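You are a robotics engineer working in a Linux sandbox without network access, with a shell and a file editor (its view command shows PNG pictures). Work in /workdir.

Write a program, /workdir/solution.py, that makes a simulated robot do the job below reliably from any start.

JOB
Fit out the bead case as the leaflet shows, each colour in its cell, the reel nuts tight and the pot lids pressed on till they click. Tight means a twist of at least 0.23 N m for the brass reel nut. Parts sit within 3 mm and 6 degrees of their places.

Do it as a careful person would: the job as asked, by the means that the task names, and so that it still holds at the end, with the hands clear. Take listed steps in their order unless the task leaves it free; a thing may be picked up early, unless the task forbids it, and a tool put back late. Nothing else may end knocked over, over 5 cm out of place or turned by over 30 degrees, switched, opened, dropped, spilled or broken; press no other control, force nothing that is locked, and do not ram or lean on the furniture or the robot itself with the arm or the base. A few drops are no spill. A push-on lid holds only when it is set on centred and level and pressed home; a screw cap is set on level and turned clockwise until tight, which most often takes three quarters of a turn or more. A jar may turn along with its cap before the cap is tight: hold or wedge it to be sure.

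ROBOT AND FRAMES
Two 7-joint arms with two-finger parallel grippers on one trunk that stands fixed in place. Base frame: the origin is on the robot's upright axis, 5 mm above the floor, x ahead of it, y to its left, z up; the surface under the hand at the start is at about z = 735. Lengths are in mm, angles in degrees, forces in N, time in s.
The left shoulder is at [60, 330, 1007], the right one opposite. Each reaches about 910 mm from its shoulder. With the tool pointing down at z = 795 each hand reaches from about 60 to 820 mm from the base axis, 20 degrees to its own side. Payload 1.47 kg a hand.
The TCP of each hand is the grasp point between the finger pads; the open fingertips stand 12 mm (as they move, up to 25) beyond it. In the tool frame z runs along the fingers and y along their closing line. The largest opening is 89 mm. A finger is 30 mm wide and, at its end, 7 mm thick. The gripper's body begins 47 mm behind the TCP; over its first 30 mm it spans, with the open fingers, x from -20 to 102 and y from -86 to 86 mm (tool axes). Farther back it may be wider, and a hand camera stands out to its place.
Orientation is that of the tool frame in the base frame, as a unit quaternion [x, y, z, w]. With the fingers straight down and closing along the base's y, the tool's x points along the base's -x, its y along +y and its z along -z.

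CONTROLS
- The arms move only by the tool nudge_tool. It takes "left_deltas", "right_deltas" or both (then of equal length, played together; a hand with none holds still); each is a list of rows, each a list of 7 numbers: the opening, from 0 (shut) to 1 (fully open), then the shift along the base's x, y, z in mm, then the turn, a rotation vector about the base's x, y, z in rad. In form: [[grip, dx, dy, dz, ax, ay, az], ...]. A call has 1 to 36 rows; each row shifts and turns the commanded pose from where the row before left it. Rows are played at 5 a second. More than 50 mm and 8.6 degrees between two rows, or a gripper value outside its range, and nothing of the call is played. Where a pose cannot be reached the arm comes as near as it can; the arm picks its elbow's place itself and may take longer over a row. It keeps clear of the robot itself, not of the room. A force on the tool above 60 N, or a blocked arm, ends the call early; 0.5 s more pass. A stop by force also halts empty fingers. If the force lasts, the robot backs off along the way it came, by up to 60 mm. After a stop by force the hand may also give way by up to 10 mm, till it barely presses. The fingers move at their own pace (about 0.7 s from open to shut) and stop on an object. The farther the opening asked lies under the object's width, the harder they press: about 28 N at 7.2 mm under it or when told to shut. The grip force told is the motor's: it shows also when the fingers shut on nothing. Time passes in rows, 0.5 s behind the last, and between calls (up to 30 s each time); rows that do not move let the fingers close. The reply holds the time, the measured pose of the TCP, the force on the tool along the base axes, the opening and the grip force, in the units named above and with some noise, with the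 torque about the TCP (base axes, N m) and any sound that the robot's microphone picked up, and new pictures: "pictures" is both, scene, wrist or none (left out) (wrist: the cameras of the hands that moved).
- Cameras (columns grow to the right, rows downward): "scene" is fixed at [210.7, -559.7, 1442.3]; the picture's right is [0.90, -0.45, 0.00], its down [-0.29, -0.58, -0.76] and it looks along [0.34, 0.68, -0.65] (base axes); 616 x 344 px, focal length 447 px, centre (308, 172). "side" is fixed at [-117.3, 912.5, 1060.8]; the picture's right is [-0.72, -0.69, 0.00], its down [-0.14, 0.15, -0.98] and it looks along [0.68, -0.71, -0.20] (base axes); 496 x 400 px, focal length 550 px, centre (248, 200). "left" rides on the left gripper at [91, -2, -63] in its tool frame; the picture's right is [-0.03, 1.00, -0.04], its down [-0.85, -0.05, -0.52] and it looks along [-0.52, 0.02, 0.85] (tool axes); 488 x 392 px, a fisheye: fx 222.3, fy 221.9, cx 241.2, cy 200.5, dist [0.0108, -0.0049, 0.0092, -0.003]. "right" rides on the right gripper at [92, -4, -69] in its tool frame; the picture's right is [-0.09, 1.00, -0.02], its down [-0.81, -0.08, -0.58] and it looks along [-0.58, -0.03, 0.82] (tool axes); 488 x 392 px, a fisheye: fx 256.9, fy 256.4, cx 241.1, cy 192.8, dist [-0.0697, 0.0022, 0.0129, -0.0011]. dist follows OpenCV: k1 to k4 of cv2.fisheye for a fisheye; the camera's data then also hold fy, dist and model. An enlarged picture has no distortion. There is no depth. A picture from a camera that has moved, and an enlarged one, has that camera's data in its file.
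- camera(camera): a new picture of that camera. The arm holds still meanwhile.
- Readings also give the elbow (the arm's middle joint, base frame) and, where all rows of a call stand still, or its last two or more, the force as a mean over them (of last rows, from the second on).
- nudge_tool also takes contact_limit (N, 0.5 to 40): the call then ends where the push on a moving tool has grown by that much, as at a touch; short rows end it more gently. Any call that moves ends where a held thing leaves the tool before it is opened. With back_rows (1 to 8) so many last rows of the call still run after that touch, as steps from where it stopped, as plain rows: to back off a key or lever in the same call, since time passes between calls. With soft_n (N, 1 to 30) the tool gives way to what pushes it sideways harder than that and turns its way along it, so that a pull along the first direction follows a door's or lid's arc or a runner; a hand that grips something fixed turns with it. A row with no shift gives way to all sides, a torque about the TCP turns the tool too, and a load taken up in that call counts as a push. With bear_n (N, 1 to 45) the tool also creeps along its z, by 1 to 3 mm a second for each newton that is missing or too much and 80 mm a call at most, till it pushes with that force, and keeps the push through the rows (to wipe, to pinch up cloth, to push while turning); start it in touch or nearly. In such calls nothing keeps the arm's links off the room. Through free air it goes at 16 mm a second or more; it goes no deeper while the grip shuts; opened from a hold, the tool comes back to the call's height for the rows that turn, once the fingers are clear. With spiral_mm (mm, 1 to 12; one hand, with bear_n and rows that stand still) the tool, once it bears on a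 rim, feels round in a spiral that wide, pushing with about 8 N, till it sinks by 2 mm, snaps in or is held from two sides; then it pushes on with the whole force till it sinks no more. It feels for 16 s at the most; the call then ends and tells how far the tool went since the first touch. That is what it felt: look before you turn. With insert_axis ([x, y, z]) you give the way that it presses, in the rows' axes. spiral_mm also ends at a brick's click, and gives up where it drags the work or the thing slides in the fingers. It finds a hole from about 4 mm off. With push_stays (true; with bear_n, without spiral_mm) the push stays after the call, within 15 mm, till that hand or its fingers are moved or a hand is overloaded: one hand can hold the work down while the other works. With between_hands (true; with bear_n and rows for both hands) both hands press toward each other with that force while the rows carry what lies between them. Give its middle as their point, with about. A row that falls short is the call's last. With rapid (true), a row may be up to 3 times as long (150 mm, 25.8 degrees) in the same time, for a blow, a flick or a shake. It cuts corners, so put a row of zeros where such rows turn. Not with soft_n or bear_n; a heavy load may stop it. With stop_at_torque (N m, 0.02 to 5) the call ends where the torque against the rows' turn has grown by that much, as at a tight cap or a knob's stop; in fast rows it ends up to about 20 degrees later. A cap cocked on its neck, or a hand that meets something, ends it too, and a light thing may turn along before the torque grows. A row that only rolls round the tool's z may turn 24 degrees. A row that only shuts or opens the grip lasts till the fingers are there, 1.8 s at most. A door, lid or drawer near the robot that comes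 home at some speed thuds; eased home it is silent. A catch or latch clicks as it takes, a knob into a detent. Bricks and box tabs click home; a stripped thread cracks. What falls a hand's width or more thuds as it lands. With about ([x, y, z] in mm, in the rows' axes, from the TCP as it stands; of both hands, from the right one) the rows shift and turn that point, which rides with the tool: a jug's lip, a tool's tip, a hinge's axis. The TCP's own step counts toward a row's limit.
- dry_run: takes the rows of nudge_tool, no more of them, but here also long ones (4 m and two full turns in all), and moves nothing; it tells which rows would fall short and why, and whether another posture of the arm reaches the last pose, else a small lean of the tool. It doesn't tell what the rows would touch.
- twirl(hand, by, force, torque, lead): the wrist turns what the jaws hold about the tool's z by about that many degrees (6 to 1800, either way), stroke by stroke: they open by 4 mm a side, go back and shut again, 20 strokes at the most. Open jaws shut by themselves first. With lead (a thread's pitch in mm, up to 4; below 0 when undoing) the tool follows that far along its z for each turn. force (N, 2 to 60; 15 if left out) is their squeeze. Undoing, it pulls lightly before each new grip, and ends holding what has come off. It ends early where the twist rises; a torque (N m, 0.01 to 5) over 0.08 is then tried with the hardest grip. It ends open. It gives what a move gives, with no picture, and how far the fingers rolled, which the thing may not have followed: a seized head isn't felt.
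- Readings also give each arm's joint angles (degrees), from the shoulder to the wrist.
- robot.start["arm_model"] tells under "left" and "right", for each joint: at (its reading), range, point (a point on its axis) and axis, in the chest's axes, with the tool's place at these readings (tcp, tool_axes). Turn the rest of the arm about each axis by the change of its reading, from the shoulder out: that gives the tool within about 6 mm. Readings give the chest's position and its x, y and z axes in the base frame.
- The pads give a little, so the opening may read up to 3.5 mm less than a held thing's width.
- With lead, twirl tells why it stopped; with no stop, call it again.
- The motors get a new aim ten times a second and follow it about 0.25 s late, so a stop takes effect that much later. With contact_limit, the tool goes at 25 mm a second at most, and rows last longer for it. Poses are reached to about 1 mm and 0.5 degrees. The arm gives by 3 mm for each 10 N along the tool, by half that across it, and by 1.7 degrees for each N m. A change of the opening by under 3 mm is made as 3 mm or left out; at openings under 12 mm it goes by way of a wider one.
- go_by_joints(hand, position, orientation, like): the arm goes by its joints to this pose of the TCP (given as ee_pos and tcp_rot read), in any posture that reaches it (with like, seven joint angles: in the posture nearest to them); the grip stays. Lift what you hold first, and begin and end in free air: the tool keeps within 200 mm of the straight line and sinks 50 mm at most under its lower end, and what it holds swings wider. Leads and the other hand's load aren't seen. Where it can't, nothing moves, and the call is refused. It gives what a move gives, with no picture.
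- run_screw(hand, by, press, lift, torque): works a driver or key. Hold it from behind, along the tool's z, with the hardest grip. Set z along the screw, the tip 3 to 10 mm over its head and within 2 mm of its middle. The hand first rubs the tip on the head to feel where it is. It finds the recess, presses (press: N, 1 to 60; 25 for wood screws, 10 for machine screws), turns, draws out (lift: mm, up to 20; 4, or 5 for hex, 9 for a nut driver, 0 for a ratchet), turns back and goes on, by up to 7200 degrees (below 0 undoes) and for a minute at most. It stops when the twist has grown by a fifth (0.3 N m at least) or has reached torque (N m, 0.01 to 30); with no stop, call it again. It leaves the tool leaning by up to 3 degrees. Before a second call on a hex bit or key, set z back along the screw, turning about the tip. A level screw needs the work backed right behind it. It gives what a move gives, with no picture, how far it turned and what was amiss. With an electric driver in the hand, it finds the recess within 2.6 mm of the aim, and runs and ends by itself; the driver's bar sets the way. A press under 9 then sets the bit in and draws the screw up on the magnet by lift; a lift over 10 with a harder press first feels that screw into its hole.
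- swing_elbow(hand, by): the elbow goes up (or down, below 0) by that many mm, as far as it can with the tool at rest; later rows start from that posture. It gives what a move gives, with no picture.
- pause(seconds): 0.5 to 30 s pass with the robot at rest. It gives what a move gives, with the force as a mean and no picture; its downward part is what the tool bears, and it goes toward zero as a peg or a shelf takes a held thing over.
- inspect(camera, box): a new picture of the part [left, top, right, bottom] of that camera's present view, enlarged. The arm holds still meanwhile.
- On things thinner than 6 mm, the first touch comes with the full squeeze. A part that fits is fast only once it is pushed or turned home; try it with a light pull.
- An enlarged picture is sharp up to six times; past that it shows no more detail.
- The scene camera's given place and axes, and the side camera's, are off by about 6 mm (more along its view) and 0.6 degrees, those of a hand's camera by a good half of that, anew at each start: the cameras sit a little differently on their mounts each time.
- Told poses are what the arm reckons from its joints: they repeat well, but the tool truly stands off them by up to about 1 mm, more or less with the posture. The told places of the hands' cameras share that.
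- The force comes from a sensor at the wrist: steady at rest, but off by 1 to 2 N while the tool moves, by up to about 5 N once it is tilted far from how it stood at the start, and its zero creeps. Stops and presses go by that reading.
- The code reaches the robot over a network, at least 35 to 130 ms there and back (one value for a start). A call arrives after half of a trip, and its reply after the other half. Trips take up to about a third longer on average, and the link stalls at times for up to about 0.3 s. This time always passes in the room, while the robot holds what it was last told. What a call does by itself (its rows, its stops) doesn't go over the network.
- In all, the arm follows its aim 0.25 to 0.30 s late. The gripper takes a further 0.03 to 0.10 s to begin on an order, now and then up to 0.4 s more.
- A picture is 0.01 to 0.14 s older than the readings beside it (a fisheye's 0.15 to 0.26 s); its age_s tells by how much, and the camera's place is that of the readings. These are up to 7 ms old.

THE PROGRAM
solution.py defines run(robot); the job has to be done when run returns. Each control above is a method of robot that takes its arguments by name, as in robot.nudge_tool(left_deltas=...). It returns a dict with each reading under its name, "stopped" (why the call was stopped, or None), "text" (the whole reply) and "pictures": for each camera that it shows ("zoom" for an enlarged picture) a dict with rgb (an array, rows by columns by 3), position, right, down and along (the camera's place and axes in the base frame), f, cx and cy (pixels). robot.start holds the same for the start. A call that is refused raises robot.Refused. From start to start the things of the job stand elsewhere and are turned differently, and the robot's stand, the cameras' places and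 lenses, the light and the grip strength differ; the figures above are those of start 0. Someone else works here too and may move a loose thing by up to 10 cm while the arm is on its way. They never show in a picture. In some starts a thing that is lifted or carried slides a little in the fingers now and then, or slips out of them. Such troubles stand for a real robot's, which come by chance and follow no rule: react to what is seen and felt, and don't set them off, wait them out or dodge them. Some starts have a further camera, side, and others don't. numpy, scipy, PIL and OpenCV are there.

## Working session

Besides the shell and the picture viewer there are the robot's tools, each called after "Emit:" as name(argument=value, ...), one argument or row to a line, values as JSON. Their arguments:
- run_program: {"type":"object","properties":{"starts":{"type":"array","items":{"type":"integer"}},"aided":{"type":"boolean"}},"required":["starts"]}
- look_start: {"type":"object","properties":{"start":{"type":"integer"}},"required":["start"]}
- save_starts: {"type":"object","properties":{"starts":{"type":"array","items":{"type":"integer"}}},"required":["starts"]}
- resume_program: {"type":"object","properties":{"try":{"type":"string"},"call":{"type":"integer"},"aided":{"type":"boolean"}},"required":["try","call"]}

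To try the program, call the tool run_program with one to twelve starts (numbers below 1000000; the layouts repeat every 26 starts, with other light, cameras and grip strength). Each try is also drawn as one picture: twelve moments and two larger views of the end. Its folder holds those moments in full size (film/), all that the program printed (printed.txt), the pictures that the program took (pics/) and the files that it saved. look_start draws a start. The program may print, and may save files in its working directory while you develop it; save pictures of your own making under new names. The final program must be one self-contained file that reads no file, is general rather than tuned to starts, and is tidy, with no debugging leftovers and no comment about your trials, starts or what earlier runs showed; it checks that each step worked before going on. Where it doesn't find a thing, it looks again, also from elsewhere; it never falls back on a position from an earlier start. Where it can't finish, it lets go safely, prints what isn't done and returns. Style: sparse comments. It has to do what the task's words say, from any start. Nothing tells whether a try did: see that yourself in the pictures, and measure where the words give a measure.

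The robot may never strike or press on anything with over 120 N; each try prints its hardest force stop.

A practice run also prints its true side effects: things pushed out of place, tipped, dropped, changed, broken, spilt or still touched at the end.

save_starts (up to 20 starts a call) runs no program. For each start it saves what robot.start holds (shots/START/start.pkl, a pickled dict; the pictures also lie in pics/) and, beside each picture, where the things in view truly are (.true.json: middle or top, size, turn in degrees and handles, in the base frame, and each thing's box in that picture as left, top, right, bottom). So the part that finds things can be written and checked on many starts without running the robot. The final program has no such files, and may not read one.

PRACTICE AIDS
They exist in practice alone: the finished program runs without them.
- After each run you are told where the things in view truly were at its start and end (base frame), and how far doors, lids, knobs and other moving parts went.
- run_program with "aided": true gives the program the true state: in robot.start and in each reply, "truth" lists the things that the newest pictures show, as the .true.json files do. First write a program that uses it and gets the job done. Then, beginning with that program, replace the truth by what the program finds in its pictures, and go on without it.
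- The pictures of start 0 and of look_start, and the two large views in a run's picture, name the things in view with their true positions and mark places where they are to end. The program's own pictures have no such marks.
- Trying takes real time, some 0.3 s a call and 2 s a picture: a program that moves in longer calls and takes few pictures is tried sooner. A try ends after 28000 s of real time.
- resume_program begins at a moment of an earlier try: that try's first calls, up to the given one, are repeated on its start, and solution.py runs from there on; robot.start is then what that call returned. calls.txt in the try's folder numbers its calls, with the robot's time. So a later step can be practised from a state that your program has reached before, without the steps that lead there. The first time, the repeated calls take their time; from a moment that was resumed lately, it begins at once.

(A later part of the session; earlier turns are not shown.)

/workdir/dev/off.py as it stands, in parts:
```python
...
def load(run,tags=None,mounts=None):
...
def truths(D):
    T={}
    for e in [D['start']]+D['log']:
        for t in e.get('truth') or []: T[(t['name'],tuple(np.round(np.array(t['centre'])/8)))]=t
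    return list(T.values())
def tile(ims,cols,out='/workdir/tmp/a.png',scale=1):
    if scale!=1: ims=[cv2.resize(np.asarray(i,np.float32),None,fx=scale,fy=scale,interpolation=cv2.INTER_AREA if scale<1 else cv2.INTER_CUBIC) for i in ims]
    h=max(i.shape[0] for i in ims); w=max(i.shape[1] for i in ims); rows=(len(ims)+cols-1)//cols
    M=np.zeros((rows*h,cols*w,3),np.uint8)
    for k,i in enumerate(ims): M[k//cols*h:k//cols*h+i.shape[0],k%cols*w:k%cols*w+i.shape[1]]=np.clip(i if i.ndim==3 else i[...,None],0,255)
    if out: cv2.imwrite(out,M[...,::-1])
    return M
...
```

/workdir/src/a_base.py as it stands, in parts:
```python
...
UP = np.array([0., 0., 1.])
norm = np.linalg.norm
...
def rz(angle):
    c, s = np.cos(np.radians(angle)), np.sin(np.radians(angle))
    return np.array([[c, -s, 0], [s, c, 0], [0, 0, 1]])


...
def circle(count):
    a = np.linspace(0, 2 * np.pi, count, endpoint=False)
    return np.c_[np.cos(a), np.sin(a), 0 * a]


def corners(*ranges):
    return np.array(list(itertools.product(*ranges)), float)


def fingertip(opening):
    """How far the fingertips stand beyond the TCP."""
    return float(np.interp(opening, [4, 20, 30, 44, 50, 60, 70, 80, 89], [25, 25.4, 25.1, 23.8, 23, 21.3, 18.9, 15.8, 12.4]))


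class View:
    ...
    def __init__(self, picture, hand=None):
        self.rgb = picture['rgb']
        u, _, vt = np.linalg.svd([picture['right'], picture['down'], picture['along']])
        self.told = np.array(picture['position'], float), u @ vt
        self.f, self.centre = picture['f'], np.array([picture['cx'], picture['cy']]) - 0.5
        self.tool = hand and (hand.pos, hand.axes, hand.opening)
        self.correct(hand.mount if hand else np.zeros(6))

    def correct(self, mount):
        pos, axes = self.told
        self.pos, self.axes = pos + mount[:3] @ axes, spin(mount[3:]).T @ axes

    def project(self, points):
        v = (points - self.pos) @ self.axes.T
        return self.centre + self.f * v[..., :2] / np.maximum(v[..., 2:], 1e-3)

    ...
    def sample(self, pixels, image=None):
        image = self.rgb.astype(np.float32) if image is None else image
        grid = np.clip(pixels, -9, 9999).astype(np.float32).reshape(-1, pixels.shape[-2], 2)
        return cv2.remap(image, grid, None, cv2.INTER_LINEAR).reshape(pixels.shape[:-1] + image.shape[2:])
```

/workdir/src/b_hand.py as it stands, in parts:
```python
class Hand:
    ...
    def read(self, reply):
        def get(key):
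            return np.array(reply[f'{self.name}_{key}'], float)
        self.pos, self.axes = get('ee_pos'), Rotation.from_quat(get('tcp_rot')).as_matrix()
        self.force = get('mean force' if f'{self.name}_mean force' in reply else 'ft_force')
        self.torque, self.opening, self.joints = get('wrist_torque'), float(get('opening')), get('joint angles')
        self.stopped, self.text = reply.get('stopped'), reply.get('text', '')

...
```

Emit:
run_program(
  starts=[26,53,28,55,30,31,32,33,34,35,36,37],
  aided=true,
)

```text
start 26: the program ran to its end; ended at 95 s after 84 calls; force stops 0; side effects: none; picture: runs/021_start26/film.png
truly, at the start (base frame, mm): oak bead case middle [513.0, 104.0, 762.0], turned 93.0 degrees; long divider middle [662.0, 92.0, 755.0], turned -56.0 degrees; short divider middle [644.0, -83.0, 755.0], turned -160.0 degrees; short divider middle [658.0, -121.0, 755.0], turned -160.0 degrees; short divider middle [672.0, -160.0, 755.0], turned -160.0 degrees; orange bead pot middle [438.0, 343.0, 762.0], turned -26.0 degrees; green bead pot middle [520.0, -80.0, 762.0], turned 6.0 degrees; yellow bead pot middle [409.0, 526.0, 762.0], turned 175.0 degrees; blue bead pot middle [537.0, 514.0, 762.0], turned -178.0 degrees; purple bead pot middle [706.0, 487.0, 762.0], turned -169.0 degrees; red bead pot middle [655.0, 261.0, 762.0], turned -27.0 degrees; pink cord reel middle [438.0, -78.0, 752.0], turned 13.0 degrees; teal cord reel middle [585.0, 356.0, 752.0], turned -131.0 degrees; white pot lid middle [652.0, 389.0, 741.0], turned 96.0 degrees; white pot lid middle [338.0, 338.0, 741.0], turned -37.0 degrees; white pot lid middle [516.0, 432.0, 741.0], turned 85.0 degrees
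truly, at the end (base frame, mm): oak bead case middle [513.0, 104.0, 762.0], turned 93.0 degrees; long divider middle [662.0, 92.0, 755.0], turned -56.0 degrees; short divider middle [644.0, -83.0, 755.0], turned -160.0 degrees; short divider middle [658.0, -121.0, 755.0], turned -160.0 degrees; short divider middle [672.0, -160.0, 755.0], turned -160.0 degrees; orange bead pot middle [438.0, 343.0, 762.0], turned -26.0 degrees; green bead pot middle [520.0, -80.0, 762.0], turned 6.0 degrees; yellow bead pot middle [409.0, 526.0, 762.0], turned 175.0 degrees; blue bead pot middle [537.0, 514.0, 762.0], turned -178.0 degrees; purple bead pot middle [706.0, 487.0, 762.0], turned -169.0 degrees; red bead pot middle [655.0, 261.0, 762.0], turned -27.0 degrees; pink cord reel middle [438.0, -78.0, 752.0], turned 13.0 degrees; teal cord reel middle [585.0, 356.0, 752.0], turned -131.0 degrees; white pot lid middle [652.0, 389.0, 741.0], turned 96.0 degrees; white pot lid middle [338.0, 338.0, 741.0], turned -37.0 degrees; white pot lid middle [516.0, 432.0, 741.0], turned 85.0 degrees
95.1

start 53: the program ran to its end; ended at 96 s after 84 calls; force stops 0; side effects: none; picture: runs/021_start53/film.png
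truly, at the start (base frame, mm): oak bead case middle [568.0, 140.0, 769.0], turned -61.0 degrees; long divider middle [720.0, 82.0, 757.0], turned -83.0 degrees; short divider middle [753.0, -89.0, 762.0], turned -151.0 degrees; short divider middle [772.0, -123.0, 762.0], turned -151.0 degrees; short divider middle [791.0, -158.0, 762.0], turned -151.0 degrees; blue bead pot middle [351.0, 475.0, 769.0], turned -70.0 degrees; orange bead pot middle [567.0, 393.0, 769.0], turned -130.0 degrees; yellow bead pot middle [529.0, -189.0, 769.0], turned 21.0 degrees; purple bead pot middle [496.0, 275.0, 769.0], turned 77.0 degrees; red bead pot middle [416.0, 241.0, 769.0], turned 94.0 degrees; green bead pot middle [664.0, -264.0, 769.0], turned -49.0 degrees; teal cord reel middle [653.0, 496.0, 759.0], turned 158.0 degrees; pink cord reel middle [405.0, 152.0, 759.0], turned -152.0 degrees; white pot lid middle [408.0, 334.0, 748.0], turned 121.0 degrees; white pot lid middle [682.0, 302.0, 748.0], turned -133.0 degrees; white pot lid middle [478.0, 473.0, 748.0], turned -66.0 degrees
truly, at the end (base frame, mm): oak bead case middle [568.0, 140.0, 769.0], turned -61.0 degrees; long divider middle [720.0, 82.0, 757.0], turned -83.0 degrees; short divider middle [753.0, -89.0, 762.0], turned -151.0 degrees; short divider middle [772.0, -123.0, 762.0], turned -151.0 degrees; short divider middle [791.0, -158.0, 762.0], turned -151.0 degrees; blue bead pot middle [351.0, 475.0, 769.0], turned -70.0 degrees; orange bead pot middle [567.0, 393.0, 769.0], turned -130.0 degrees; yellow bead pot middle [529.0, -189.0, 769.0], turned 21.0 degrees; purple bead pot middle [496.0, 275.0, 769.0], turned 77.0 degrees; red bead pot middle [416.0, 241.0, 769.0], turned 94.0 degrees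; green bead pot middle [664.0, -264.0, 769.0], turned -49.0 degrees; teal cord reel middle [653.0, 496.0, 759.0], turned 158.0 degrees; pink cord reel middle [405.0, 152.0, 759.0], turned -152.0 degrees; white pot lid middle [408.0, 334.0, 748.0], turned 121.0 degrees; white pot lid middle [682.0, 302.0, 748.0], turned -133.0 degrees; white pot lid middle [478.0, 473.0, 748.0], turned -66.0 degrees
95.8

start 28: the program ran to its end; ended at 95 s after 84 calls; force stops 0; side effects: none; picture: runs/021_start28/film.png
truly, at the start (base frame, mm): oak bead case middle [508.0, 30.0, 775.0], turned -81.0 degrees; long divider middle [635.0, 82.0, 767.0], turned -79.0 degrees; short divider middle [649.0, -141.0, 767.0], turned -163.0 degrees; short divider middle [662.0, -183.0, 767.0], turned -163.0 degrees; short divider middle [674.0, -224.0, 767.0], turned -163.0 degrees; orange bead pot middle [528.0, 272.0, 774.0], turned -51.0 degrees; purple bead pot middle [300.0, 424.0, 774.0], turned 121.0 degrees; yellow bead pot middle [435.0, 323.0, 774.0], turned -56.0 degrees; red bead pot middle [727.0, 68.0, 774.0], turned 100.0 degrees; blue bead pot middle [607.0, 337.0, 774.0], turned -2.0 degrees; green bead pot middle [371.0, 72.0, 774.0], turned 50.0 degrees; pink cord reel middle [737.0, -79.0, 764.0], turned -53.0 degrees; teal cord reel middle [416.0, 241.0, 764.0], turned -50.0 degrees; white pot lid middle [726.0, 351.0, 752.0], turned 77.0 degrees; white pot lid middle [337.0, 241.0, 752.0], turned -99.0 degrees; white pot lid middle [430.0, 422.0, 752.0], turned 121.0 degrees
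truly, at the end (base frame, mm): oak bead case middle [508.0, 30.0, 775.0], turned -81.0 degrees; long divider middle [635.0, 82.0, 767.0], turned -79.0 degrees; short divider middle [649.0, -141.0, 767.0], turned -163.0 degrees; short divider middle [662.0, -183.0, 767.0], turned -163.0 degrees; short divider middle [674.0, -224.0, 767.0], turned -163.0 degrees; orange bead pot middle [528.0, 272.0, 774.0], turned -51.0 degrees; purple bead pot middle [300.0, 424.0, 774.0], turned 121.0 degrees; yellow bead pot middle [435.0, 323.0, 774.0], turned -56.0 degrees; red bead pot middle [727.0, 68.0, 774.0], turned 100.0 degrees; blue bead pot middle [607.0, 337.0, 774.0], turned -2.0 degrees; green bead pot middle [371.0, 72.0, 774.0], turned 50.0 degrees; pink cord reel middle [737.0, -79.0, 764.0], turned -53.0 degrees; teal cord reel middle [416.0, 241.0, 764.0], turned -50.0 degrees; white pot lid middle [726.0, 351.0, 752.0], turned 77.0 degrees; white pot lid middle [337.0, 241.0, 752.0], turned -99.0 degrees; white pot lid middle [430.0, 422.0, 752.0], turned 121.0 degrees
94.5

start 55: the program ran to its end; ended at 98 s after 84 calls; force stops 0; side effects: none; picture: runs/021_start55/film.png
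truly, at the start (base frame, mm): oak bead case middle [527.0, -192.0, 760.0], turned -118.0 degrees; long divider middle [666.0, -218.0, 748.0], turned -105.0 degrees; short divider middle [605.0, -393.0, 753.0], turned 157.0 degrees; short divider middle [588.0, -432.0, 753.0], turned 157.0 degrees; short divider middle [572.0, -471.0, 753.0], turned 157.0 degrees; purple bead pot middle [702.0, 192.0, 760.0], turned 3.0 degrees; green bead pot middle [733.0, -26.0, 760.0], turned 135.0 degrees; yellow bead pot middle [528.0, -549.0, 760.0], turned -104.0 degrees; orange bead pot middle [632.0, 94.0, 760.0], turned 57.0 degrees; red bead pot middle [382.0, -454.0, 760.0], turned -133.0 degrees; blue bead pot middle [709.0, 60.0, 760.0], turned -139.0 degrees; teal cord reel middle [500.0, 106.0, 750.0], turned 41.0 degrees; pink cord reel middle [489.0, 6.0, 750.0], turned -77.0 degrees; white pot lid middle [595.0, 195.0, 738.0], turned -126.0 degrees; white pot lid middle [367.0, -157.0, 738.0], turned 86.0 degrees; white pot lid middle [431.0, 247.0, 738.0], turned 34.0 degrees
truly, at the end (base frame, mm): oak bead case middle [527.0, -192.0, 760.0], turned -118.0 degrees; long divider middle [666.0, -218.0, 748.0], turned -105.0 degrees; short divider middle [605.0, -393.0, 753.0], turned 157.0 degrees; short divider middle [588.0, -432.0, 753.0], turned 157.0 degrees; short divider middle [572.0, -471.0, 753.0], turned 157.0 degrees; purple bead pot middle [702.0, 192.0, 760.0], turned 3.0 degrees; green bead pot middle [733.0, -26.0, 760.0], turned 135.0 degrees; yellow bead pot middle [528.0, -549.0, 760.0], turned -104.0 degrees; orange bead pot middle [632.0, 94.0, 760.0], turned 57.0 degrees; red bead pot middle [382.0, -454.0, 760.0], turned -133.0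 degrees; blue bead pot middle [709.0, 60.0, 760.0], turned -139.0 degrees; teal cord reel middle [500.0, 106.0, 750.0], turned 41.0 degrees; pink cord reel middle [489.0, 6.0, 750.0], turned -77.0 degrees; white pot lid middle [595.0, 195.0, 738.0], turned -126.0 degrees; white pot lid middle [367.0, -157.0, 738.0], turned 86.0 degrees; white pot lid middle [431.0, 247.0, 738.0], turned 34.0 degrees
98.1

start 30: the program ran to its end; ended at 98 s after 84 calls; force stops 0; side effects: none; picture: runs/021_start30/film.png
truly, at the start (base frame, mm): oak bead case middle [501.0, -44.0, 761.0], turned -100.0 degrees; long divider middle [693.0, 56.0, 753.0], turned -91.0 degrees; short divider middle [637.0, -259.0, 753.0], turned -149.0 degrees; short divider middle [659.0, -298.0, 753.0], turned -149.0 degrees; short divider middle [682.0, -336.0, 753.0], turned -149.0 degrees; purple bead pot middle [748.0, 165.0, 761.0], turned 68.0 degrees; green bead pot middle [540.0, 343.0, 761.0], turned 169.0 degrees; yellow bead pot middle [759.0, 80.0, 761.0], turned -61.0 degrees; orange bead pot middle [539.0, -228.0, 761.0], turned -17.0 degrees; red bead pot middle [631.0, 325.0, 761.0], turned 80.0 degrees; blue bead pot middle [417.0, 151.0, 761.0], turned 108.0 degrees; teal cord reel middle [759.0, -79.0, 750.0], turned -65.0 degrees; pink cord reel middle [531.0, -338.0, 750.0], turned -124.0 degrees; white pot lid middle [726.0, -192.0, 738.0], turned -171.0 degrees; white pot lid middle [616.0, 206.0, 738.0], turned 74.0 degrees; white pot lid middle [584.0, 124.0, 738.0], turned -66.0 degrees
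truly, at the end (base frame, mm): oak bead case middle [501.0, -44.0, 761.0], turned -100.0 degrees; long divider middle [693.0, 56.0, 753.0], turned -91.0 degrees; short divider middle [637.0, -259.0, 753.0], turned -149.0 degrees; short divider middle [659.0, -298.0, 753.0], turned -149.0 degrees; short divider middle [682.0, -336.0, 753.0], turned -149.0 degrees; purple bead pot middle [748.0, 165.0, 761.0], turned 68.0 degrees; green bead pot middle [540.0, 343.0, 761.0], turned 169.0 degrees; yellow bead pot middle [759.0, 80.0, 761.0], turned -61.0 degrees; orange bead pot middle [539.0, -228.0, 761.0], turned -17.0 degrees; red bead pot middle [631.0, 325.0, 761.0], turned 80.0 degrees; blue bead pot middle [417.0, 151.0, 761.0], turned 108.0 degrees; teal cord reel middle [759.0, -79.0, 750.0], turned -65.0 degrees; pink cord reel middle [531.0, -338.0, 750.0], turned -124.0 degrees; white pot lid middle [726.0, -192.0, 738.0], turned -171.0 degrees; white pot lid middle [616.0, 206.0, 738.0], turned 74.0 degrees; white pot lid middle [584.0, 124.0, 738.0], turned -66.0 degrees
98.2

start 31: the program ran to its end; ended at 102 s after 84 calls; force stops 0; side effects: none; picture: runs/021_start31/film.png
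truly, at the start (base frame, mm): oak bead case middle [600.0, -57.0, 770.0], turned -99.0 degrees; long divider middle [711.0, -81.0, 763.0], turned -93.0 degrees; short divider middle [682.0, -241.0, 763.0], turned 173.0 degrees; short divider middle [677.0, -281.0, 763.0], turned -7.0 degrees; short divider middle [672.0, -321.0, 763.0], turned 173.0 degrees; orange bead pot middle [469.0, -106.0, 770.0], turned -13.0 degrees; purple bead pot middle [526.0, 99.0, 770.0], turned 104.0 degrees; yellow bead pot middle [423.0, 207.0, 770.0], turned 37.0 degrees; red bead pot middle [609.0, 258.0, 770.0], turned 173.0 degrees; blue bead pot middle [503.0, 269.0, 770.0], turned -109.0 degrees; green bead pot middle [789.0, 3.0, 770.0], turned -170.0 degrees; pink cord reel middle [481.0, -391.0, 760.0], turned 18.0 degrees; teal cord reel middle [485.0, 44.0, 760.0], turned -173.0 degrees; white pot lid middle [667.0, 143.0, 749.0], turned 10.0 degrees; white pot lid middle [656.0, 218.0, 749.0], turned 76.0 degrees; white pot lid middle [493.0, 167.0, 749.0], turned -44.0 degrees
truly, at the end (base frame, mm): oak bead case middle [600.0, -57.0, 770.0], turned -99.0 degrees; long divider middle [711.0, -81.0, 763.0], turned -93.0 degrees; short divider middle [682.0, -241.0, 763.0], turned 173.0 degrees; short divider middle [677.0, -281.0, 763.0], turned -7.0 degrees; short divider middle [672.0, -321.0, 763.0], turned 173.0 degrees; orange bead pot middle [469.0, -106.0, 770.0], turned -13.0 degrees; purple bead pot middle [526.0, 99.0, 770.0], turned 104.0 degrees; yellow bead pot middle [423.0, 207.0, 770.0], turned 37.0 degrees; red bead pot middle [609.0, 258.0, 770.0], turned 173.0 degrees; blue bead pot middle [503.0, 269.0, 770.0], turned -109.0 degrees;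 green bead pot middle [789.0, 3.0, 770.0], turned -170.0 degrees; pink cord reel middle [481.0, -391.0, 760.0], turned 18.0 degrees; teal cord reel middle [485.0, 44.0, 760.0], turned -173.0 degrees; white pot lid middle [667.0, 143.0, 749.0], turned 10.0 degrees; white pot lid middle [656.0, 218.0, 749.0], turned 76.0 degrees; white pot lid middle [493.0, 167.0, 749.0], turned -44.0 degrees
101.8

start 32: the program ran to its end; ended at 99 s after 84 calls; force stops 0; side effects: none; picture: runs/021_start32/film.png
truly, at the start (base frame, mm): oak bead case middle [581.0, -71.0, 765.0], turned -120.0 degrees; long divider middle [733.0, -55.0, 757.0], turned -113.0 degrees; short divider middle [685.0, -326.0, 757.0], turned 128.0 degrees; short divider middle [650.0, -353.0, 757.0], turned 128.0 degrees; short divider middle [598.0, -404.0, 752.0], turned 136.0 degrees; red bead pot middle [741.0, -208.0, 764.0], turned 53.0 degrees; purple bead pot middle [558.0, 301.0, 764.0], turned 168.0 degrees; yellow bead pot middle [675.0, 143.0, 764.0], turned -3.0 degrees; orange bead pot middle [688.0, 310.0, 764.0], turned -112.0 degrees; green bead pot middle [558.0, 153.0, 764.0], turned 161.0 degrees; blue bead pot middle [848.0, 122.0, 764.0], turned -9.0 degrees; teal cord reel middle [347.0, -368.0, 754.0], turned -54.0 degrees; pink cord reel middle [745.0, 220.0, 754.0], turned -50.0 degrees; white pot lid middle [483.0, 62.0, 741.0], turned 85.0 degrees; white pot lid middle [476.0, 276.0, 741.0], turned -138.0 degrees; white pot lid middle [447.0, -10.0, 741.0], turned -127.0 degrees
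truly, at the end (base frame, mm): oak bead case middle [581.0, -71.0, 765.0], turned -120.0 degrees; long divider middle [733.0, -55.0, 757.0], turned -113.0 degrees; short divider middle [685.0, -326.0, 757.0], turned 128.0 degrees; short divider middle [650.0, -353.0, 757.0], turned 128.0 degrees; short divider middle [598.0, -404.0, 752.0], turned 136.0 degrees; red bead pot middle [741.0, -208.0, 764.0], turned 53.0 degrees; purple bead pot middle [558.0, 301.0, 764.0], turned 168.0 degrees; yellow bead pot middle [675.0, 143.0, 764.0], turned -3.0 degrees; orange bead pot middle [688.0, 310.0, 764.0], turned -112.0 degrees; green bead pot middle [558.0, 153.0, 764.0], turned 161.0 degrees; blue bead pot middle [848.0, 122.0, 764.0], turned -9.0 degrees; teal cord reel middle [347.0, -368.0, 754.0], turned -54.0 degrees; pink cord reel middle [745.0, 220.0, 754.0], turned -50.0 degrees; white pot lid middle [483.0, 62.0, 741.0], turned 85.0 degrees; white pot lid middle [476.0, 276.0, 741.0], turned -138.0 degrees; white pot lid middle [447.0, -10.0, 741.0], turned -127.0 degrees
99.2

start 33: the program ran to its end; ended at 103 s after 84 calls; force stops 0; side effects: none; picture: runs/021_start33/film.png
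truly, at the start (base frame, mm): oak bead case middle [611.0, -85.0, 761.0], turned -104.0 degrees; long divider middle [754.0, -4.0, 753.0], turned -93.0 degrees; short divider middle [769.0, -169.0, 753.0], turned 173.0 degrees; short divider middle [764.0, -209.0, 753.0], turned 173.0 degrees; short divider middle [759.0, -249.0, 753.0], turned 173.0 degrees; red bead pot middle [626.0, 321.0, 760.0], turned -11.0 degrees; purple bead pot middle [717.0, -345.0, 760.0], turned 173.0 degrees; yellow bead pot middle [554.0, 211.0, 760.0], turned 64.0 degrees; orange bead pot middle [493.0, 154.0, 760.0], turned 140.0 degrees; green bead pot middle [784.0, 149.0, 760.0], turned -35.0 degrees; blue bead pot middle [819.0, 214.0, 760.0], turned -106.0 degrees; teal cord reel middle [476.0, -54.0, 751.0], turned -2.0 degrees; pink cord reel middle [725.0, 153.0, 751.0], turned 95.0 degrees; white pot lid middle [554.0, 311.0, 740.0], turned -118.0 degrees; white pot lid middle [467.0, 337.0, 740.0], turned 79.0 degrees; white pot lid middle [450.0, -272.0, 740.0], turned 125.0 degrees
truly, at the end (base frame, mm): oak bead case middle [611.0, -85.0, 761.0], turned -104.0 degrees; long divider middle [754.0, -4.0, 753.0], turned -93.0 degrees; short divider middle [769.0, -169.0, 753.0], turned 173.0 degrees; short divider middle [764.0, -209.0, 753.0], turned 173.0 degrees; short divider middle [759.0, -249.0, 753.0], turned 173.0 degrees; red bead pot middle [626.0, 321.0, 760.0], turned -11.0 degrees; purple bead pot middle [717.0, -345.0, 760.0], turned 173.0 degrees; yellow bead pot middle [554.0, 211.0, 760.0], turned 64.0 degrees; orange bead pot middle [493.0, 154.0, 760.0], turned 140.0 degrees; green bead pot middle [784.0, 149.0, 760.0], turned -35.0 degrees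; blue bead pot middle [819.0, 214.0, 760.0], turned -106.0 degrees; teal cord reel middle [476.0, -54.0, 751.0], turned -2.0 degrees; pink cord reel middle [725.0, 153.0, 751.0], turned 95.0 degrees; white pot lid middle [554.0, 311.0, 740.0], turned -118.0 degrees; white pot lid middle [467.0, 337.0, 740.0], turned 79.0 degrees; white pot lid middle [450.0, -272.0, 740.0], turned 125.0 degrees
103.3

start 34: the program ran to its end; ended at 97 s after 84 calls; force stops 0; side effects: none; picture: runs/021_start34/film.png
truly, at the start (base frame, mm): oak bead case middle [651.0, 4.0, 757.0], turned -89.0 degrees; long divider middle [777.0, -35.0, 750.0], turned -104.0 degrees; short divider middle [732.0, -181.0, 750.0], turned 173.0 degrees; short divider middle [728.0, -221.0, 750.0], turned 174.0 degrees; short divider middle [724.0, -261.0, 750.0], turned 174.0 degrees; blue bead pot middle [716.0, 383.0, 756.0], turned -59.0 degrees; orange bead pot middle [549.0, 95.0, 756.0], turned 91.0 degrees; yellow bead pot middle [628.0, 245.0, 756.0], turned -174.0 degrees; purple bead pot middle [840.0, -73.0, 756.0], turned 42.0 degrees; red bead pot middle [747.0, -381.0, 756.0], turned 14.0 degrees; green bead pot middle [511.0, 300.0, 756.0], turned 92.0 degrees; teal cord reel middle [704.0, 192.0, 747.0], turned 121.0 degrees; pink cord reel middle [547.0, -102.0, 747.0], turned -38.0 degrees; white pot lid middle [875.0, 155.0, 736.0], turned -147.0 degrees; white pot lid middle [734.0, 247.0, 736.0], turned -177.0 degrees; white pot lid middle [869.0, 406.0, 736.0], turned -31.0 degrees
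truly, at the end (base frame, mm): oak bead case middle [651.0, 4.0, 757.0], turned -89.0 degrees; long divider middle [777.0, -35.0, 750.0], turned -104.0 degrees; short divider middle [732.0, -181.0, 750.0], turned 173.0 degrees; short divider middle [728.0, -221.0, 750.0], turned 174.0 degrees; short divider middle [724.0, -261.0, 750.0], turned 174.0 degrees; blue bead pot middle [716.0, 383.0, 756.0], turned -59.0 degrees; orange bead pot middle [549.0, 95.0, 756.0], turned 91.0 degrees; yellow bead pot middle [628.0, 245.0, 756.0], turned -174.0 degrees; purple bead pot middle [840.0, -73.0, 756.0], turned 42.0 degrees; red bead pot middle [747.0, -381.0, 756.0], turned 14.0 degrees; green bead pot middle [511.0, 300.0, 756.0], turned 92.0 degrees; teal cord reel middle [704.0, 192.0, 747.0], turned 121.0 degrees; pink cord reel middle [547.0, -102.0, 747.0], turned -38.0 degrees; white pot lid middle [875.0, 155.0, 736.0], turned -147.0 degrees; white pot lid middle [734.0, 247.0, 736.0], turned -177.0 degrees; white pot lid middle [869.0, 406.0, 736.0], turned -31.0 degrees
97.2

start 35: the program ran to its end; ended at 97 s after 84 calls; force stops 0; side effects: none; picture: runs/021_start35/film.png
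truly, at the start (base frame, mm): oak bead case middle [523.0, -18.0, 771.0], turned -101.0 degrees; long divider middle [670.0, -46.0, 763.0], turned -80.0 degrees; short divider middle [623.0, -214.0, 763.0], turned -154.0 degrees; short divider middle [642.0, -254.0, 763.0], turned -154.0 degrees; short divider middle [662.0, -294.0, 763.0], turned -154.0 degrees; green bead pot middle [520.0, -264.0, 771.0], turned 80.0 degrees; red bead pot middle [484.0, 171.0, 771.0], turned -2.0 degrees; yellow bead pot middle [428.0, 54.0, 771.0], turned -171.0 degrees; purple bead pot middle [489.0, 295.0, 771.0], turned -5.0 degrees; orange bead pot middle [705.0, 395.0, 771.0], turned -126.0 degrees; blue bead pot middle [711.0, 174.0, 771.0], turned -105.0 degrees; teal cord reel middle [643.0, 252.0, 760.0], turned -29.0 degrees; pink cord reel middle [753.0, 303.0, 760.0], turned 19.0 degrees; white pot lid middle [463.0, -215.0, 748.0], turned 48.0 degrees; white pot lid middle [432.0, -305.0, 748.0], turned 20.0 degrees; white pot lid middle [383.0, 131.0, 748.0], turned 139.0 degrees
truly, at the end (base frame, mm): oak bead case middle [523.0, -18.0, 771.0], turned -101.0 degrees; long divider middle [670.0, -46.0, 763.0], turned -80.0 degrees; short divider middle [623.0, -214.0, 763.0], turned -154.0 degrees; short divider middle [642.0, -254.0, 763.0], turned -154.0 degrees; short divider middle [662.0, -294.0, 763.0], turned -154.0 degrees; green bead pot middle [520.0, -264.0, 771.0], turned 80.0 degrees; red bead pot middle [484.0, 171.0, 771.0], turned -2.0 degrees; yellow bead pot middle [428.0, 54.0, 771.0], turned -171.0 degrees; purple bead pot middle [489.0, 295.0, 771.0], turned -5.0 degrees; orange bead pot middle [705.0, 395.0, 771.0], turned -126.0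 degrees; blue bead pot middle [711.0, 174.0, 771.0], turned -105.0 degrees; teal cord reel middle [643.0, 252.0, 760.0], turned -29.0 degrees; pink cord reel middle [753.0, 303.0, 760.0], turned 19.0 degrees; white pot lid middle [463.0, -215.0, 748.0], turned 48.0 degrees; white pot lid middle [432.0, -305.0, 748.0], turned 20.0 degrees; white pot lid middle [383.0, 131.0, 748.0], turned 139.0 degrees
97.4

start 36: the program ran to its end; ended at 101 s after 84 calls; force stops 0; side effects: none; picture: runs/021_start36/film.png
truly, at the start (base frame, mm): oak bead case middle [602.0, 157.0, 767.0], turned -96.0 degrees; long divider middle [727.0, 201.0, 759.0], turned -82.0 degrees; short divider middle [706.0, -35.0, 759.0], turned 152.0 degrees; short divider middle [687.0, -71.0, 759.0], turned 152.0 degrees; short divider middle [667.0, -107.0, 759.0], turned 152.0 degrees; green bead pot middle [478.0, 47.0, 766.0], turned -40.0 degrees; red bead pot middle [868.0, -91.0, 766.0], turned -138.0 degrees; yellow bead pot middle [549.0, 439.0, 766.0], turned -70.0 degrees; orange bead pot middle [806.0, 267.0, 766.0], turned -142.0 degrees; blue bead pot middle [587.0, 547.0, 766.0], turned -87.0 degrees; purple bead pot middle [742.0, 406.0, 766.0], turned 107.0 degrees; teal cord reel middle [450.0, 353.0, 756.0], turned 20.0 degrees; pink cord reel middle [537.0, 325.0, 756.0], turned -19.0 degrees; white pot lid middle [456.0, 232.0, 745.0], turned -27.0 degrees; white pot lid middle [724.0, 541.0, 745.0], turned -143.0 degrees; white pot lid middle [388.0, 424.0, 745.0], turned -100.0 degrees
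truly, at the end (base frame, mm): oak bead case middle [602.0, 157.0, 767.0], turned -96.0 degrees; long divider middle [727.0, 201.0, 759.0], turned -82.0 degrees; short divider middle [706.0, -35.0, 759.0], turned 152.0 degrees; short divider middle [687.0, -71.0, 759.0], turned 152.0 degrees; short divider middle [667.0, -107.0, 759.0], turned 152.0 degrees; green bead pot middle [478.0, 47.0, 766.0], turned -40.0 degrees; red bead pot middle [868.0, -91.0, 766.0], turned -138.0 degrees; yellow bead pot middle [549.0, 439.0, 766.0], turned -70.0 degrees; orange bead pot middle [806.0, 267.0, 766.0], turned -142.0 degrees; blue bead pot middle [587.0, 547.0, 766.0], turned -87.0 degrees; purple bead pot middle [742.0, 406.0, 766.0], turned 107.0 degrees; teal cord reel middle [450.0, 353.0, 756.0], turned 20.0 degrees; pink cord reel middle [537.0, 325.0, 756.0], turned -19.0 degrees; white pot lid middle [456.0, 232.0, 745.0], turned -27.0 degrees; white pot lid middle [724.0, 541.0, 745.0], turned -143.0 degrees; white pot lid middle [388.0, 424.0, 745.0], turned -100.0 degrees
100.6

start 37: the program ran to its end; ended at 96 s after 84 calls; force stops 0; side effects: none; picture: runs/021_start37/film.png
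truly, at the start (base frame, mm): oak bead case middle [527.0, 81.0, 776.0], turned -99.0 degrees; long divider middle [683.0, 107.0, 769.0], turned -69.0 degrees; short divider middle [690.0, -71.0, 769.0], turned -173.0 degrees; short divider middle [695.0, -111.0, 769.0], turned -173.0 degrees; short divider middle [700.0, -151.0, 769.0], turned -173.0 degrees; green bead pot middle [625.0, 365.0, 776.0], turned -155.0 degrees; red bead pot middle [521.0, 329.0, 776.0], turned -162.0 degrees; yellow bead pot middle [724.0, -224.0, 776.0], turned -18.0 degrees; orange bead pot middle [477.0, 405.0, 776.0], turned 5.0 degrees; blue bead pot middle [661.0, 310.0, 776.0], turned -72.0 degrees; purple bead pot middle [502.0, -179.0, 776.0], turned 88.0 degrees; teal cord reel middle [342.0, 426.0, 766.0], turned -99.0 degrees; pink cord reel middle [402.0, 264.0, 766.0], turned -154.0 degrees; white pot lid middle [680.0, 499.0, 755.0], turned -14.0 degrees; white pot lid middle [393.0, 30.0, 755.0], turned -179.0 degrees; white pot lid middle [414.0, 361.0, 755.0], turned -108.0 degrees
truly, at the end (base frame, mm): oak bead case middle [527.0, 81.0, 776.0], turned -99.0 degrees; long divider middle [683.0, 107.0, 769.0], turned -69.0 degrees; short divider middle [690.0, -71.0, 769.0], turned -173.0 degrees; short divider middle [695.0, -111.0, 769.0], turned -173.0 degrees; short divider middle [700.0, -151.0, 769.0], turned -173.0 degrees; green bead pot middle [625.0, 365.0, 776.0], turned -155.0 degrees; red bead pot middle [521.0, 329.0, 776.0], turned -162.0 degrees; yellow bead pot middle [724.0, -224.0, 776.0], turned -18.0 degrees; orange bead pot middle [477.0, 405.0, 776.0], turned 5.0 degrees; blue bead pot middle [661.0, 310.0, 776.0], turned -72.0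 degrees; purple bead pot middle [502.0, -179.0, 776.0], turned 88.0 degrees; teal cord reel middle [342.0, 426.0, 766.0], turned -99.0 degrees; pink cord reel middle [402.0, 264.0, 766.0], turned -154.0 degrees; white pot lid middle [680.0, 499.0, 755.0], turned -14.0 degrees; white pot lid middle [393.0, 30.0, 755.0], turned -179.0 degrees; white pot lid middle [414.0, 361.0, 755.0], turned -108.0 degrees
95.8
```

```bash
cd /workdir && cat > tmp/z.py <<'E'
exec(open('dev/off.py').read())
ims=[]
for s in [53,30,31,34]:
    D,V=load(f'021_start{s}',['survey'])
    z=[t for t in truths(D) if 'case' in t['name']][0]['foot_top_z'][0]
    Y,X=np.meshgrid(np.arange(700,-700,-1.8),np.arange(1020,220,-1.8)); P=np.dstack([X,Y,0*X+z+12])
    best=np.zeros(X.shape); M=np.zeros(X.shape+(3,))
    for v in V:
        px=v.project(P); ok=((px>0)&(px<487)).all(-1); d=P-v.pos; w=ok*(-d[...,2]/norm(d,axis=-1))
        m=w>best; M[m]=v.sample(px)[m]; best[m]=w[m]
    ims.append(M)
tile(ims,2)
for s in [26,53,28,55,30,31,32,33,34,35,36,37]:
    D,V=load(f'021_start{s}',['survey'])
    o=[]
    for v in V[3::4]:
        p=v.rgb.reshape(-1,3)[::7]; g=p.sum(1); o.append(np.median(p[g>0.6*np.percentile(g,90)],0).astype(int))
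    print(s,*o)
E
python tmp/z.py
```

```text
26 [174 196 174] [162 179 164] [154 172 154] [191 199 191] [172 185 169] [168 172 164]
53 [181 186 183] [206 208 209] [196 201 198] [185 178 197] [182 183 192] [191 181 200]
28 [179 184 154] [167 167 148] [199 200 173] [197 197 191] [204 203 188] [191 186 180]
55 [206 229 199] [210 226 200] [201 221 192] [218 226 198] [215 227 195] [188 190 171]
30 [189 194 161] [181 181 155] [177 182 151] [206 212 203] [197 209 188] [210 212 200]
31 [166 174 163] [160 168 157] [155 165 153] [169 172 168] [152 158 150] [168 166 163]
32 [177 206 187] [166 193 175] [182 212 193] [234 254 249] [225 253 234] [213 227 220]
33 [148 164 148] [158 170 159] [154 172 154] [126 146 142] [123 144 137] [119 133 132]
34 [214 220 213] [215 215 213] [233 239 230] [239 227 222] [201 198 184] [205 190 187]
35 [183 206 185] [148 162 146] [153 174 156] [188 206 206] [165 184 177] [180 192 189]
36 [144 148 128] [147 148 132] [153 155 135] [167 163 159] [169 171 158] [161 158 151]
37 [180 201 180] [174 190 174] [185 206 185] [163 183 185] [161 183 178] [170 188 189]
```

View /workdir/tmp/a.png

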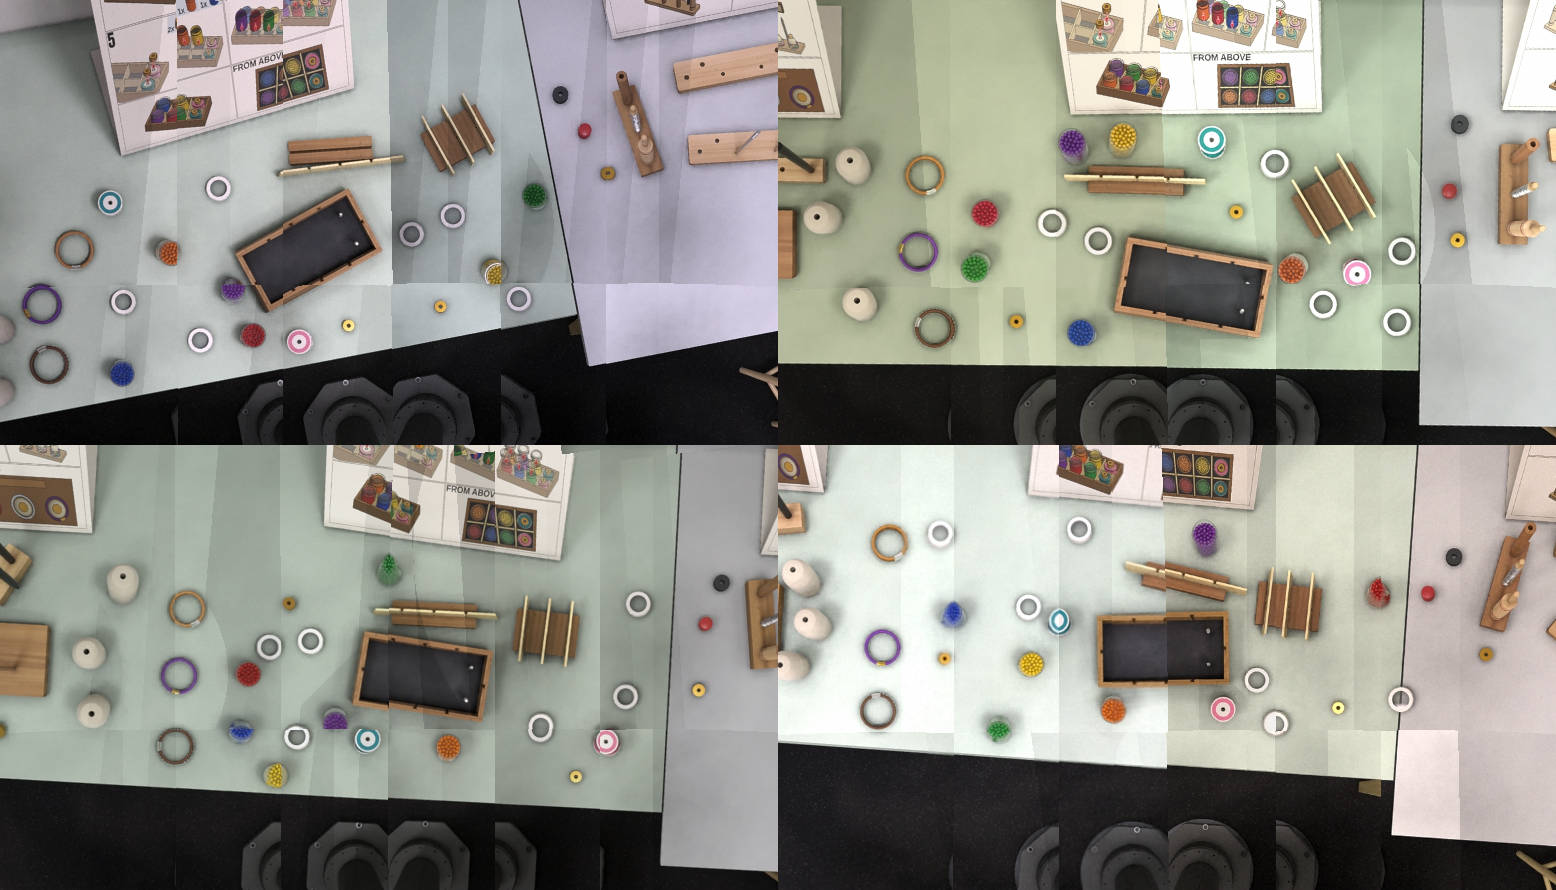

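```bash
cd /workdir && cat > src/c_edges.py <<'E'


RED, BLUE, LIGHT = np.array([1., 0, 0]), np.array([0, 0, 1.]), np.full(3, 1 / 3)


def gripper_boxes(opening):
    """The hand as boxes (low corner, high corner) in its tool frame."""
    tip, y = fingertip(opening), opening / 2
    wide = max(60, y + 42)
    half = np.array([[[-15, y, tip - 42], [15, y + 7, tip]], [[-7, y, tip - 42], [7, y + 14, tip - 11]],
                     [[-18, y, -60], [18, y + 27, tip - 41]], [[-20, 0, -80], [20, wide, tip - 58]],
                     [[-42, 0, -300], [48, 64, -58]], [[48, 0, -130], [112, 26, -45]]])
    return np.concatenate([half, np.sort(half * [1, -1, 1], axis=1)])


def seen(view, points):
    """Which points lie in the picture and are not behind the camera's own fingers."""
    pixels = view.project(points)
    good = ((pixels > 2) & (pixels < np.array(view.rgb.shape[1::-1]) - 3)).all(-1)
    if view.tool:
        pos, axes, opening = view.tool
        eye, rays = (view.pos - pos) @ axes, (points - view.pos) @ axes + 1e-9
        for low, high in gripper_boxes(opening):
            if high[0] < eye[0]:
                a, b = (low - 1 - eye) / rays, (high + 1 - eye) / rays
                enter, leave = np.minimum(a, b).max(-1), np.maximum(a, b).min(-1)
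                good &= (enter > leave) | (enter > 1) | (leave < 0)
    return good


def edge(points, along, across, change):
    """Rows of: point, direction of the edge, direction across it, and the colour that grows that way."""
    return np.hstack(np.broadcast_arrays(np.atleast_2d(points), along, across, change)).astype(float)


def line(a, b, across, change, count):
    along = np.subtract(b, a)
    return edge(np.linspace(a, b, count), along / norm(along), across, change)


def hoop(radius, z, change, count=48):
    return edge(radius * circle(count) + z * UP, np.cross(UP, circle(count)), circle(count), change)


def match_edges(view, edges, pos, axes, reach):
    """Seeks each edge point up to reach mm across its edge; gives the rows found, their pixels and normals."""
    points = pos + edges[:, :3] @ axes.T
    pixels = view.project(points)
    along = view.project(points + 0.1 * edges[:, 3:6] @ axes.T) - pixels
    normals = along[:, ::-1] * [1, -1] / (norm(along, axis=1)[:, None] + 1e-9)
    across = view.project(points + 0.1 * edges[:, 6:9] @ axes.T) - pixels
    normals *= np.sign((normals * across).sum(1))[:, None]
    width = float(np.clip(reach * view.f / norm(pos - view.pos), 2, 60))
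    offsets = np.arange(-int(2 * width) - 4, int(2 * width) + 5) / 2
    image = cv2.GaussianBlur(view.rgb.astype(np.float32), (0, 0), 0.7)
    grid = pixels[:, None] + offsets[:, None] * normals[:, None]
    profile = sum(view.sample(grid + k * (normals[:, ::-1] * [1, -1])[:, None], image) for k in (-1.5, 0, 1.5)) / 3
    slope = ndimage.gaussian_filter1d(profile, 1.2, axis=1, order=1, mode='nearest') * 2 / view.white.mean()
    score = np.where(edges[:, 9:].any(1)[:, None], (slope * edges[:, None, 9:]).sum(2), norm(slope, axis=2) / 2)
    score *= ((grid > 3) & (grid < np.array(view.rgb.shape[1::-1]) - 4)).all(2)
    best = (score * np.exp(-0.5 * (offsets / width) ** 2))[:, 4:-4].argmax(1) + 4
    before, peak, after = (score[np.arange(len(edges)), best + k] for k in (-1, 0, 1))
    found = seen(view, points) & (peak > 0.012) & (peak >= before) & (peak >= after)
    shift = offsets[best] + 0.25 * (after - before) / np.maximum(2 * peak - before - after, 1e-9)
    return found, pixels + shift[:, None] * normals, normals, seen(view, points).sum()


def fit(views, shape, place, spread, reaches=(4, 2, 1)):
    """Fits a shape to the pictures' edges.

    place(x) gives the shape's position and scaled axes; x starts at zero and is expected within spread.
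    shape(eye) gives the edges to be seen from eye, in the shape's own frame.
    Returns x and the share of the edge points that agree with it.
    """
    spread = np.array(spread, float)
    x, share = 0 * spread, 0.
    for reach in reaches:
        pos, axes = place(x)
        matches, total = [], 0
        for view in views:
            edges = shape(np.linalg.solve(axes, view.pos - pos))
            found, pixels, normals, count = match_edges(view, edges, pos, axes, reach)
            grain = np.hypot(0.4, 0.12 * view.f / norm(pos - view.pos))
            matches.append((view, edges[found, :3], pixels[found], normals[found] / grain))
            total += count

        def misses(x):
            pos, axes = place(x)
            return np.concatenate([((v.project(pos + p @ axes.T) - at) * n).sum(1) for v, p, at, n in matches])
        for soft in (4 * reach, 2 * reach, reach, reach):
            miss = misses(x)
            slopes = np.array([misses(x + step) - miss for step in np.diag(spread * 1e-3)]).T * 1e3
            weighted = slopes.T * 0.2 / (1 + (miss / max(soft, 1)) ** 2)
            x = x - spread * np.linalg.solve(weighted @ slopes + np.eye(len(x)), weighted @ miss + x / spread)
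        share = (abs(misses(x)) < 2.5).sum() / max(total, 20)
    return x, share
E
python - <<'E'
s=open('/workdir/src/a_base.py').read()
s=s.replace("""        self.tool = hand and""","""        pixels = self.rgb[::4, ::4].reshape(-1, 3)
        self.white = np.median(pixels[pixels.min(1) >= 0.65 * np.percentile(pixels.min(1), 90)], axis=0) + 1
        self.tool = hand and""")
open('/workdir/src/a_base.py','w').write(s)
E
cat > dev/b1.py <<'E'
exec(open('/workdir/dev/off.py').read())
G=dict(L=120,W=63.35,l=111.5,w=54.85,H=36.4,Lb=120,Wb=63.35)
def case_edges(eye,G=G,ids=False):
    E=[];I=[]
    for k,(a,b,ai,bi,ab) in enumerate([(G['L'],G['W'],G['l'],G['w'],G['Lb']),(G['W'],G['L'],G['w'],G['l'],G['Wb'])]*2):
        R=rz(90*k); out=R[:,0]; n=int(b/3); H=G['H']
        def ln(d,h,z,ch,i): E.append(line(R@[d,-h+3,z],R@[d,h-3,z],out,ch,n)); I.extend([i+('L' if k%2==0 else 'W')]*n)
        if eye@out<a-3: ln(a,b,H,BLUE,'far')
        elif (eye@out-a)/eye[2]>.12: ln(ab,b,0,BLUE,'foot'); ln(a,b,H,-RED,'near')
        ln(ai,bi,H,RED,'inF' if eye@out<ai else 'inN')
    return (np.vstack(E),np.array(I)) if ids else np.vstack(E)
if __name__=='__main__':
  out={}
  for s in [26,53,28,55,30,31,32,33,34,35,36,37]:
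    D,V=load(f'021_start{s}',['survey','case'])
    t=[t for t in truths(D) if 'case' in t['name']][0]; C=np.r_[t['centre'][:2],t['foot_top_z'][0]]; sc=t['size'][0]/240
    V=[v for v in V if seen(v,C+corners([-60,60],[-60,60],[20])).sum()>=2]
    def place(x):
        for v in V: v.correct(x[5:11] if v.hand=='left' else x[11:17])
        return C+x[:3],rz(t['yaw']+x[3])*sc*(1+x[4])
    t0=time.time()
    x,sh=fit(V,case_edges,place,[2,2,2,1,.01]+([3,3,3,.5,.5,.5])*2,(7,5,3,2,1,1))
    pos,axes=place(x)
    res={};pv=[]
    for v in V:
        E,I=case_edges(np.linalg.solve(axes,v.pos-pos),ids=True); f,px,n,_=match_edges(v,E,pos,axes,1)
        P=pos+E[:,:3]@axes.T; g=((v.project(P+E[:,6:9]@axes.T)-v.project(P))*n).sum(1)
        r=((px-v.project(P))*n).sum(1)/g
        if v.tag=='case':
            for i in set(I): res.setdefault(i,[]).extend(r[f&(I==i)])
            y,_=fit([v],case_edges,lambda y:(pos+y[:3],rz(y[3])@axes),[2,2,2,1],(1,1)); pv.append(y)
    print(s,len(V),round(sh,2),x[:4],round(x[4]*100,2),x[5:11],x[11:],round(time.time()-t0,1),'single-view sd',np.std(pv,0))
    print('    ',{str(k):round(float(np.median(r)),2) for k,r in sorted(res.items())})
    out[s]=dict(left=x[5:11],right=x[11:],pos=pos,yaw=t['yaw']+x[3],scale=sc*(1+x[4]))
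  pickle.dump(out,open('/workdir/tmp/cal.pkl','wb'))
E
python dev/b1.py
```

```text
26 22 0.71 [-0.34  0.01  0.44  0.21] -0.21 [-1.91 -3.5   1.71  0.06 -0.07 -0.23] [ 0.89 -0.07 -2.31  0.28  0.25  0.06] 1.3 single-view sd [0.27 0.39 0.3  0.06]
     {'farL': 0.21, 'farW': 0.13, 'footW': -0.08, 'inFL': -0.1, 'inFW': -0.12, 'inNW': -0.01, 'nearW': 0.34}
53 24 0.66 [-1.25  0.49  0.47 -0.19] -0.74 [ 3.45  5.13  0.39  0.54  0.44 -0.01] [ 0.72  0.83 -1.39 -0.25 -0.01  0.1 ] 1.1 single-view sd [0.25 0.39 0.2  0.06]
     {'farL': 0.18, 'farW': 0.11, 'footW': -0.15, 'inFL': -0.06, 'inFW': -0.19, 'inNL': -0.63, 'inNW': -0.11, 'nearW': 0.3}
28 25 0.68 [-0.08 -0.27 -1.1   0.15] -0.1 [ 0.75 -0.79 -5.97 -0.13 -0.02  0.07] [ 0.89  2.51 -0.06 -0.28  0.15 -0.23] 1.1 single-view sd [0.2  0.26 0.49 0.06]
     {'farL': 0.25, 'farW': 0.08, 'inFL': -0.01, 'inFW': -0.25, 'inNW': -0.05}
55 23 0.65 [ 0.12 -0.03 -2.27 -0.11] -0.05 [-1.5  -1.27  4.77 -0.08  0.33  0.07] [-1.4   3.16 -0.01 -0.15 -0.34  0.27] 1.1 single-view sd [0.26 0.42 0.44 0.04]
     {'farL': 0.13, 'farW': 0.12, 'footW': 0.06, 'inFL': 0.01, 'inFW': -0.13, 'inNL': 0.18, 'inNW': -0.11, 'nearW': 0.71}
30 24 0.61 [ 0.71 -0.59 -1.39  0.04] -0.2 [-0.39  1.72  1.37 -0.13  0.13  0.14] [-1.98  1.75  2.84  0.23  0.16 -0.12] 1.1 single-view sd [0.32 0.56 0.34 0.09]
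     {'farL': 0.21, 'farW': 0.28, 'inFL': -0.03, 'inFW': -0.23, 'inNW': -0.06}
31 24 0.48 [ 1.06  0.33 -0.13 -0.39] -0.2 [-2.06  4.62  5.25  1.11  0.09  0.24] [ 0.39  4.59 -6.59 -0.03 -0.12  0.21] 1.1 single-view sd [0.51 0.56 1.29 0.08]
     {'farL': 0.28, 'farW': -0.02, 'footW': 0.5, 'inFL': -0.06, 'inFW': -0.07, 'inNL': -0.8, 'inNW': -0.12, 'nearW': 0.6}
32 25 0.3 [ 0.08 -0.22  2.6  -0.59] -0.42 [-4.83  2.76  1.82  0.34  0.59  0.52] [-7.69  1.98 -6.64 -0.2   0.51  0.18] 0.9 single-view sd [0.85 0.69 1.58 0.21]
     {'farL': 0.18, 'farW': -0.08, 'footW': 2.17, 'inFL': 0.07, 'inFW': -0.21, 'inNW': 0.09, 'nearW': 1.53}
33 25 0.46 [0.56 0.22 0.97 0.21] -0.37 [ 2.99  1.28  0.7   0.44 -0.48 -0.06] [ 0.41 -0.86 -1.75  0.07  0.01  0.01] 1.0 single-view sd [0.6  1.48 1.5  0.12]
     {'farL': 0.23, 'farW': -0.08, 'footW': -0.42, 'inFL': 0.01, 'inFW': -0.16, 'inNL': -0.62, 'inNW': -0.08, 'nearW': 0.12}
34 24 0.7 [-0.46 -0.08 -1.91 -0.47] -0.3 [ 0.86 -1.26 -0.56  0.16  0.23  0.05] [ 2.97  0.72  6.51 -0.09 -0.02  0.25] 1.6 single-view sd [0.23 0.34 0.43 0.04]
     {'farL': 0.16, 'farW': 0.07, 'footW': -0.36, 'inFL': -0.02, 'inFW': -0.09, 'inNL': 0.04, 'inNW': -0.15, 'nearW': 0.33}
35 23 0.63 [ 0.97 -0.98  0.15 -0.33] -0.04 [ 0.73 -1.48  0.55  0.01 -0.02 -0.1 ] [-0.17  1.13  2.93  0.04 -0.08  0.02] 1.2 single-view sd [0.26 0.28 0.26 0.02]
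     {'farL': 0.22, 'farW': 0.12, 'inFL': -0.07, 'inFW': -0.17, 'inNW': -0.17}
36 24 0.53 [ 0.17  1.02 -0.06  0.36] -0.63 [-1.99  1.42  4.54  0.09  0.28  0.19] [ 5.01  4.36  2.27  0.47 -0.46  0.06] 1.1 single-view sd [0.47 0.32 1.26 0.16]
     {'farL': 0.08, 'farW': 0.18, 'footL': 0.08, 'footW': -0.43, 'inFL': 0.04, 'inFW': -0.16, 'inNL': -0.18, 'inNW': -0.13, 'nearL': 0.02, 'nearW': 0.11}
37 24 0.56 [-1.33  0.91 -1.67  0.23] 0.04 [-6.83 -1.49  4.29 -0.22 -0.08  0.35] [-0.18 -2.92 -3.68 -0.01  0.24  0.06] 1.1 single-view sd [0.28 0.43 0.46 0.07]
     {'farL': 0.11, 'farW': 0.17, 'footW': -0.03, 'inFL': -0.07, 'inFW': -0.13, 'inNW': 0.05, 'nearW': 0.29}
```

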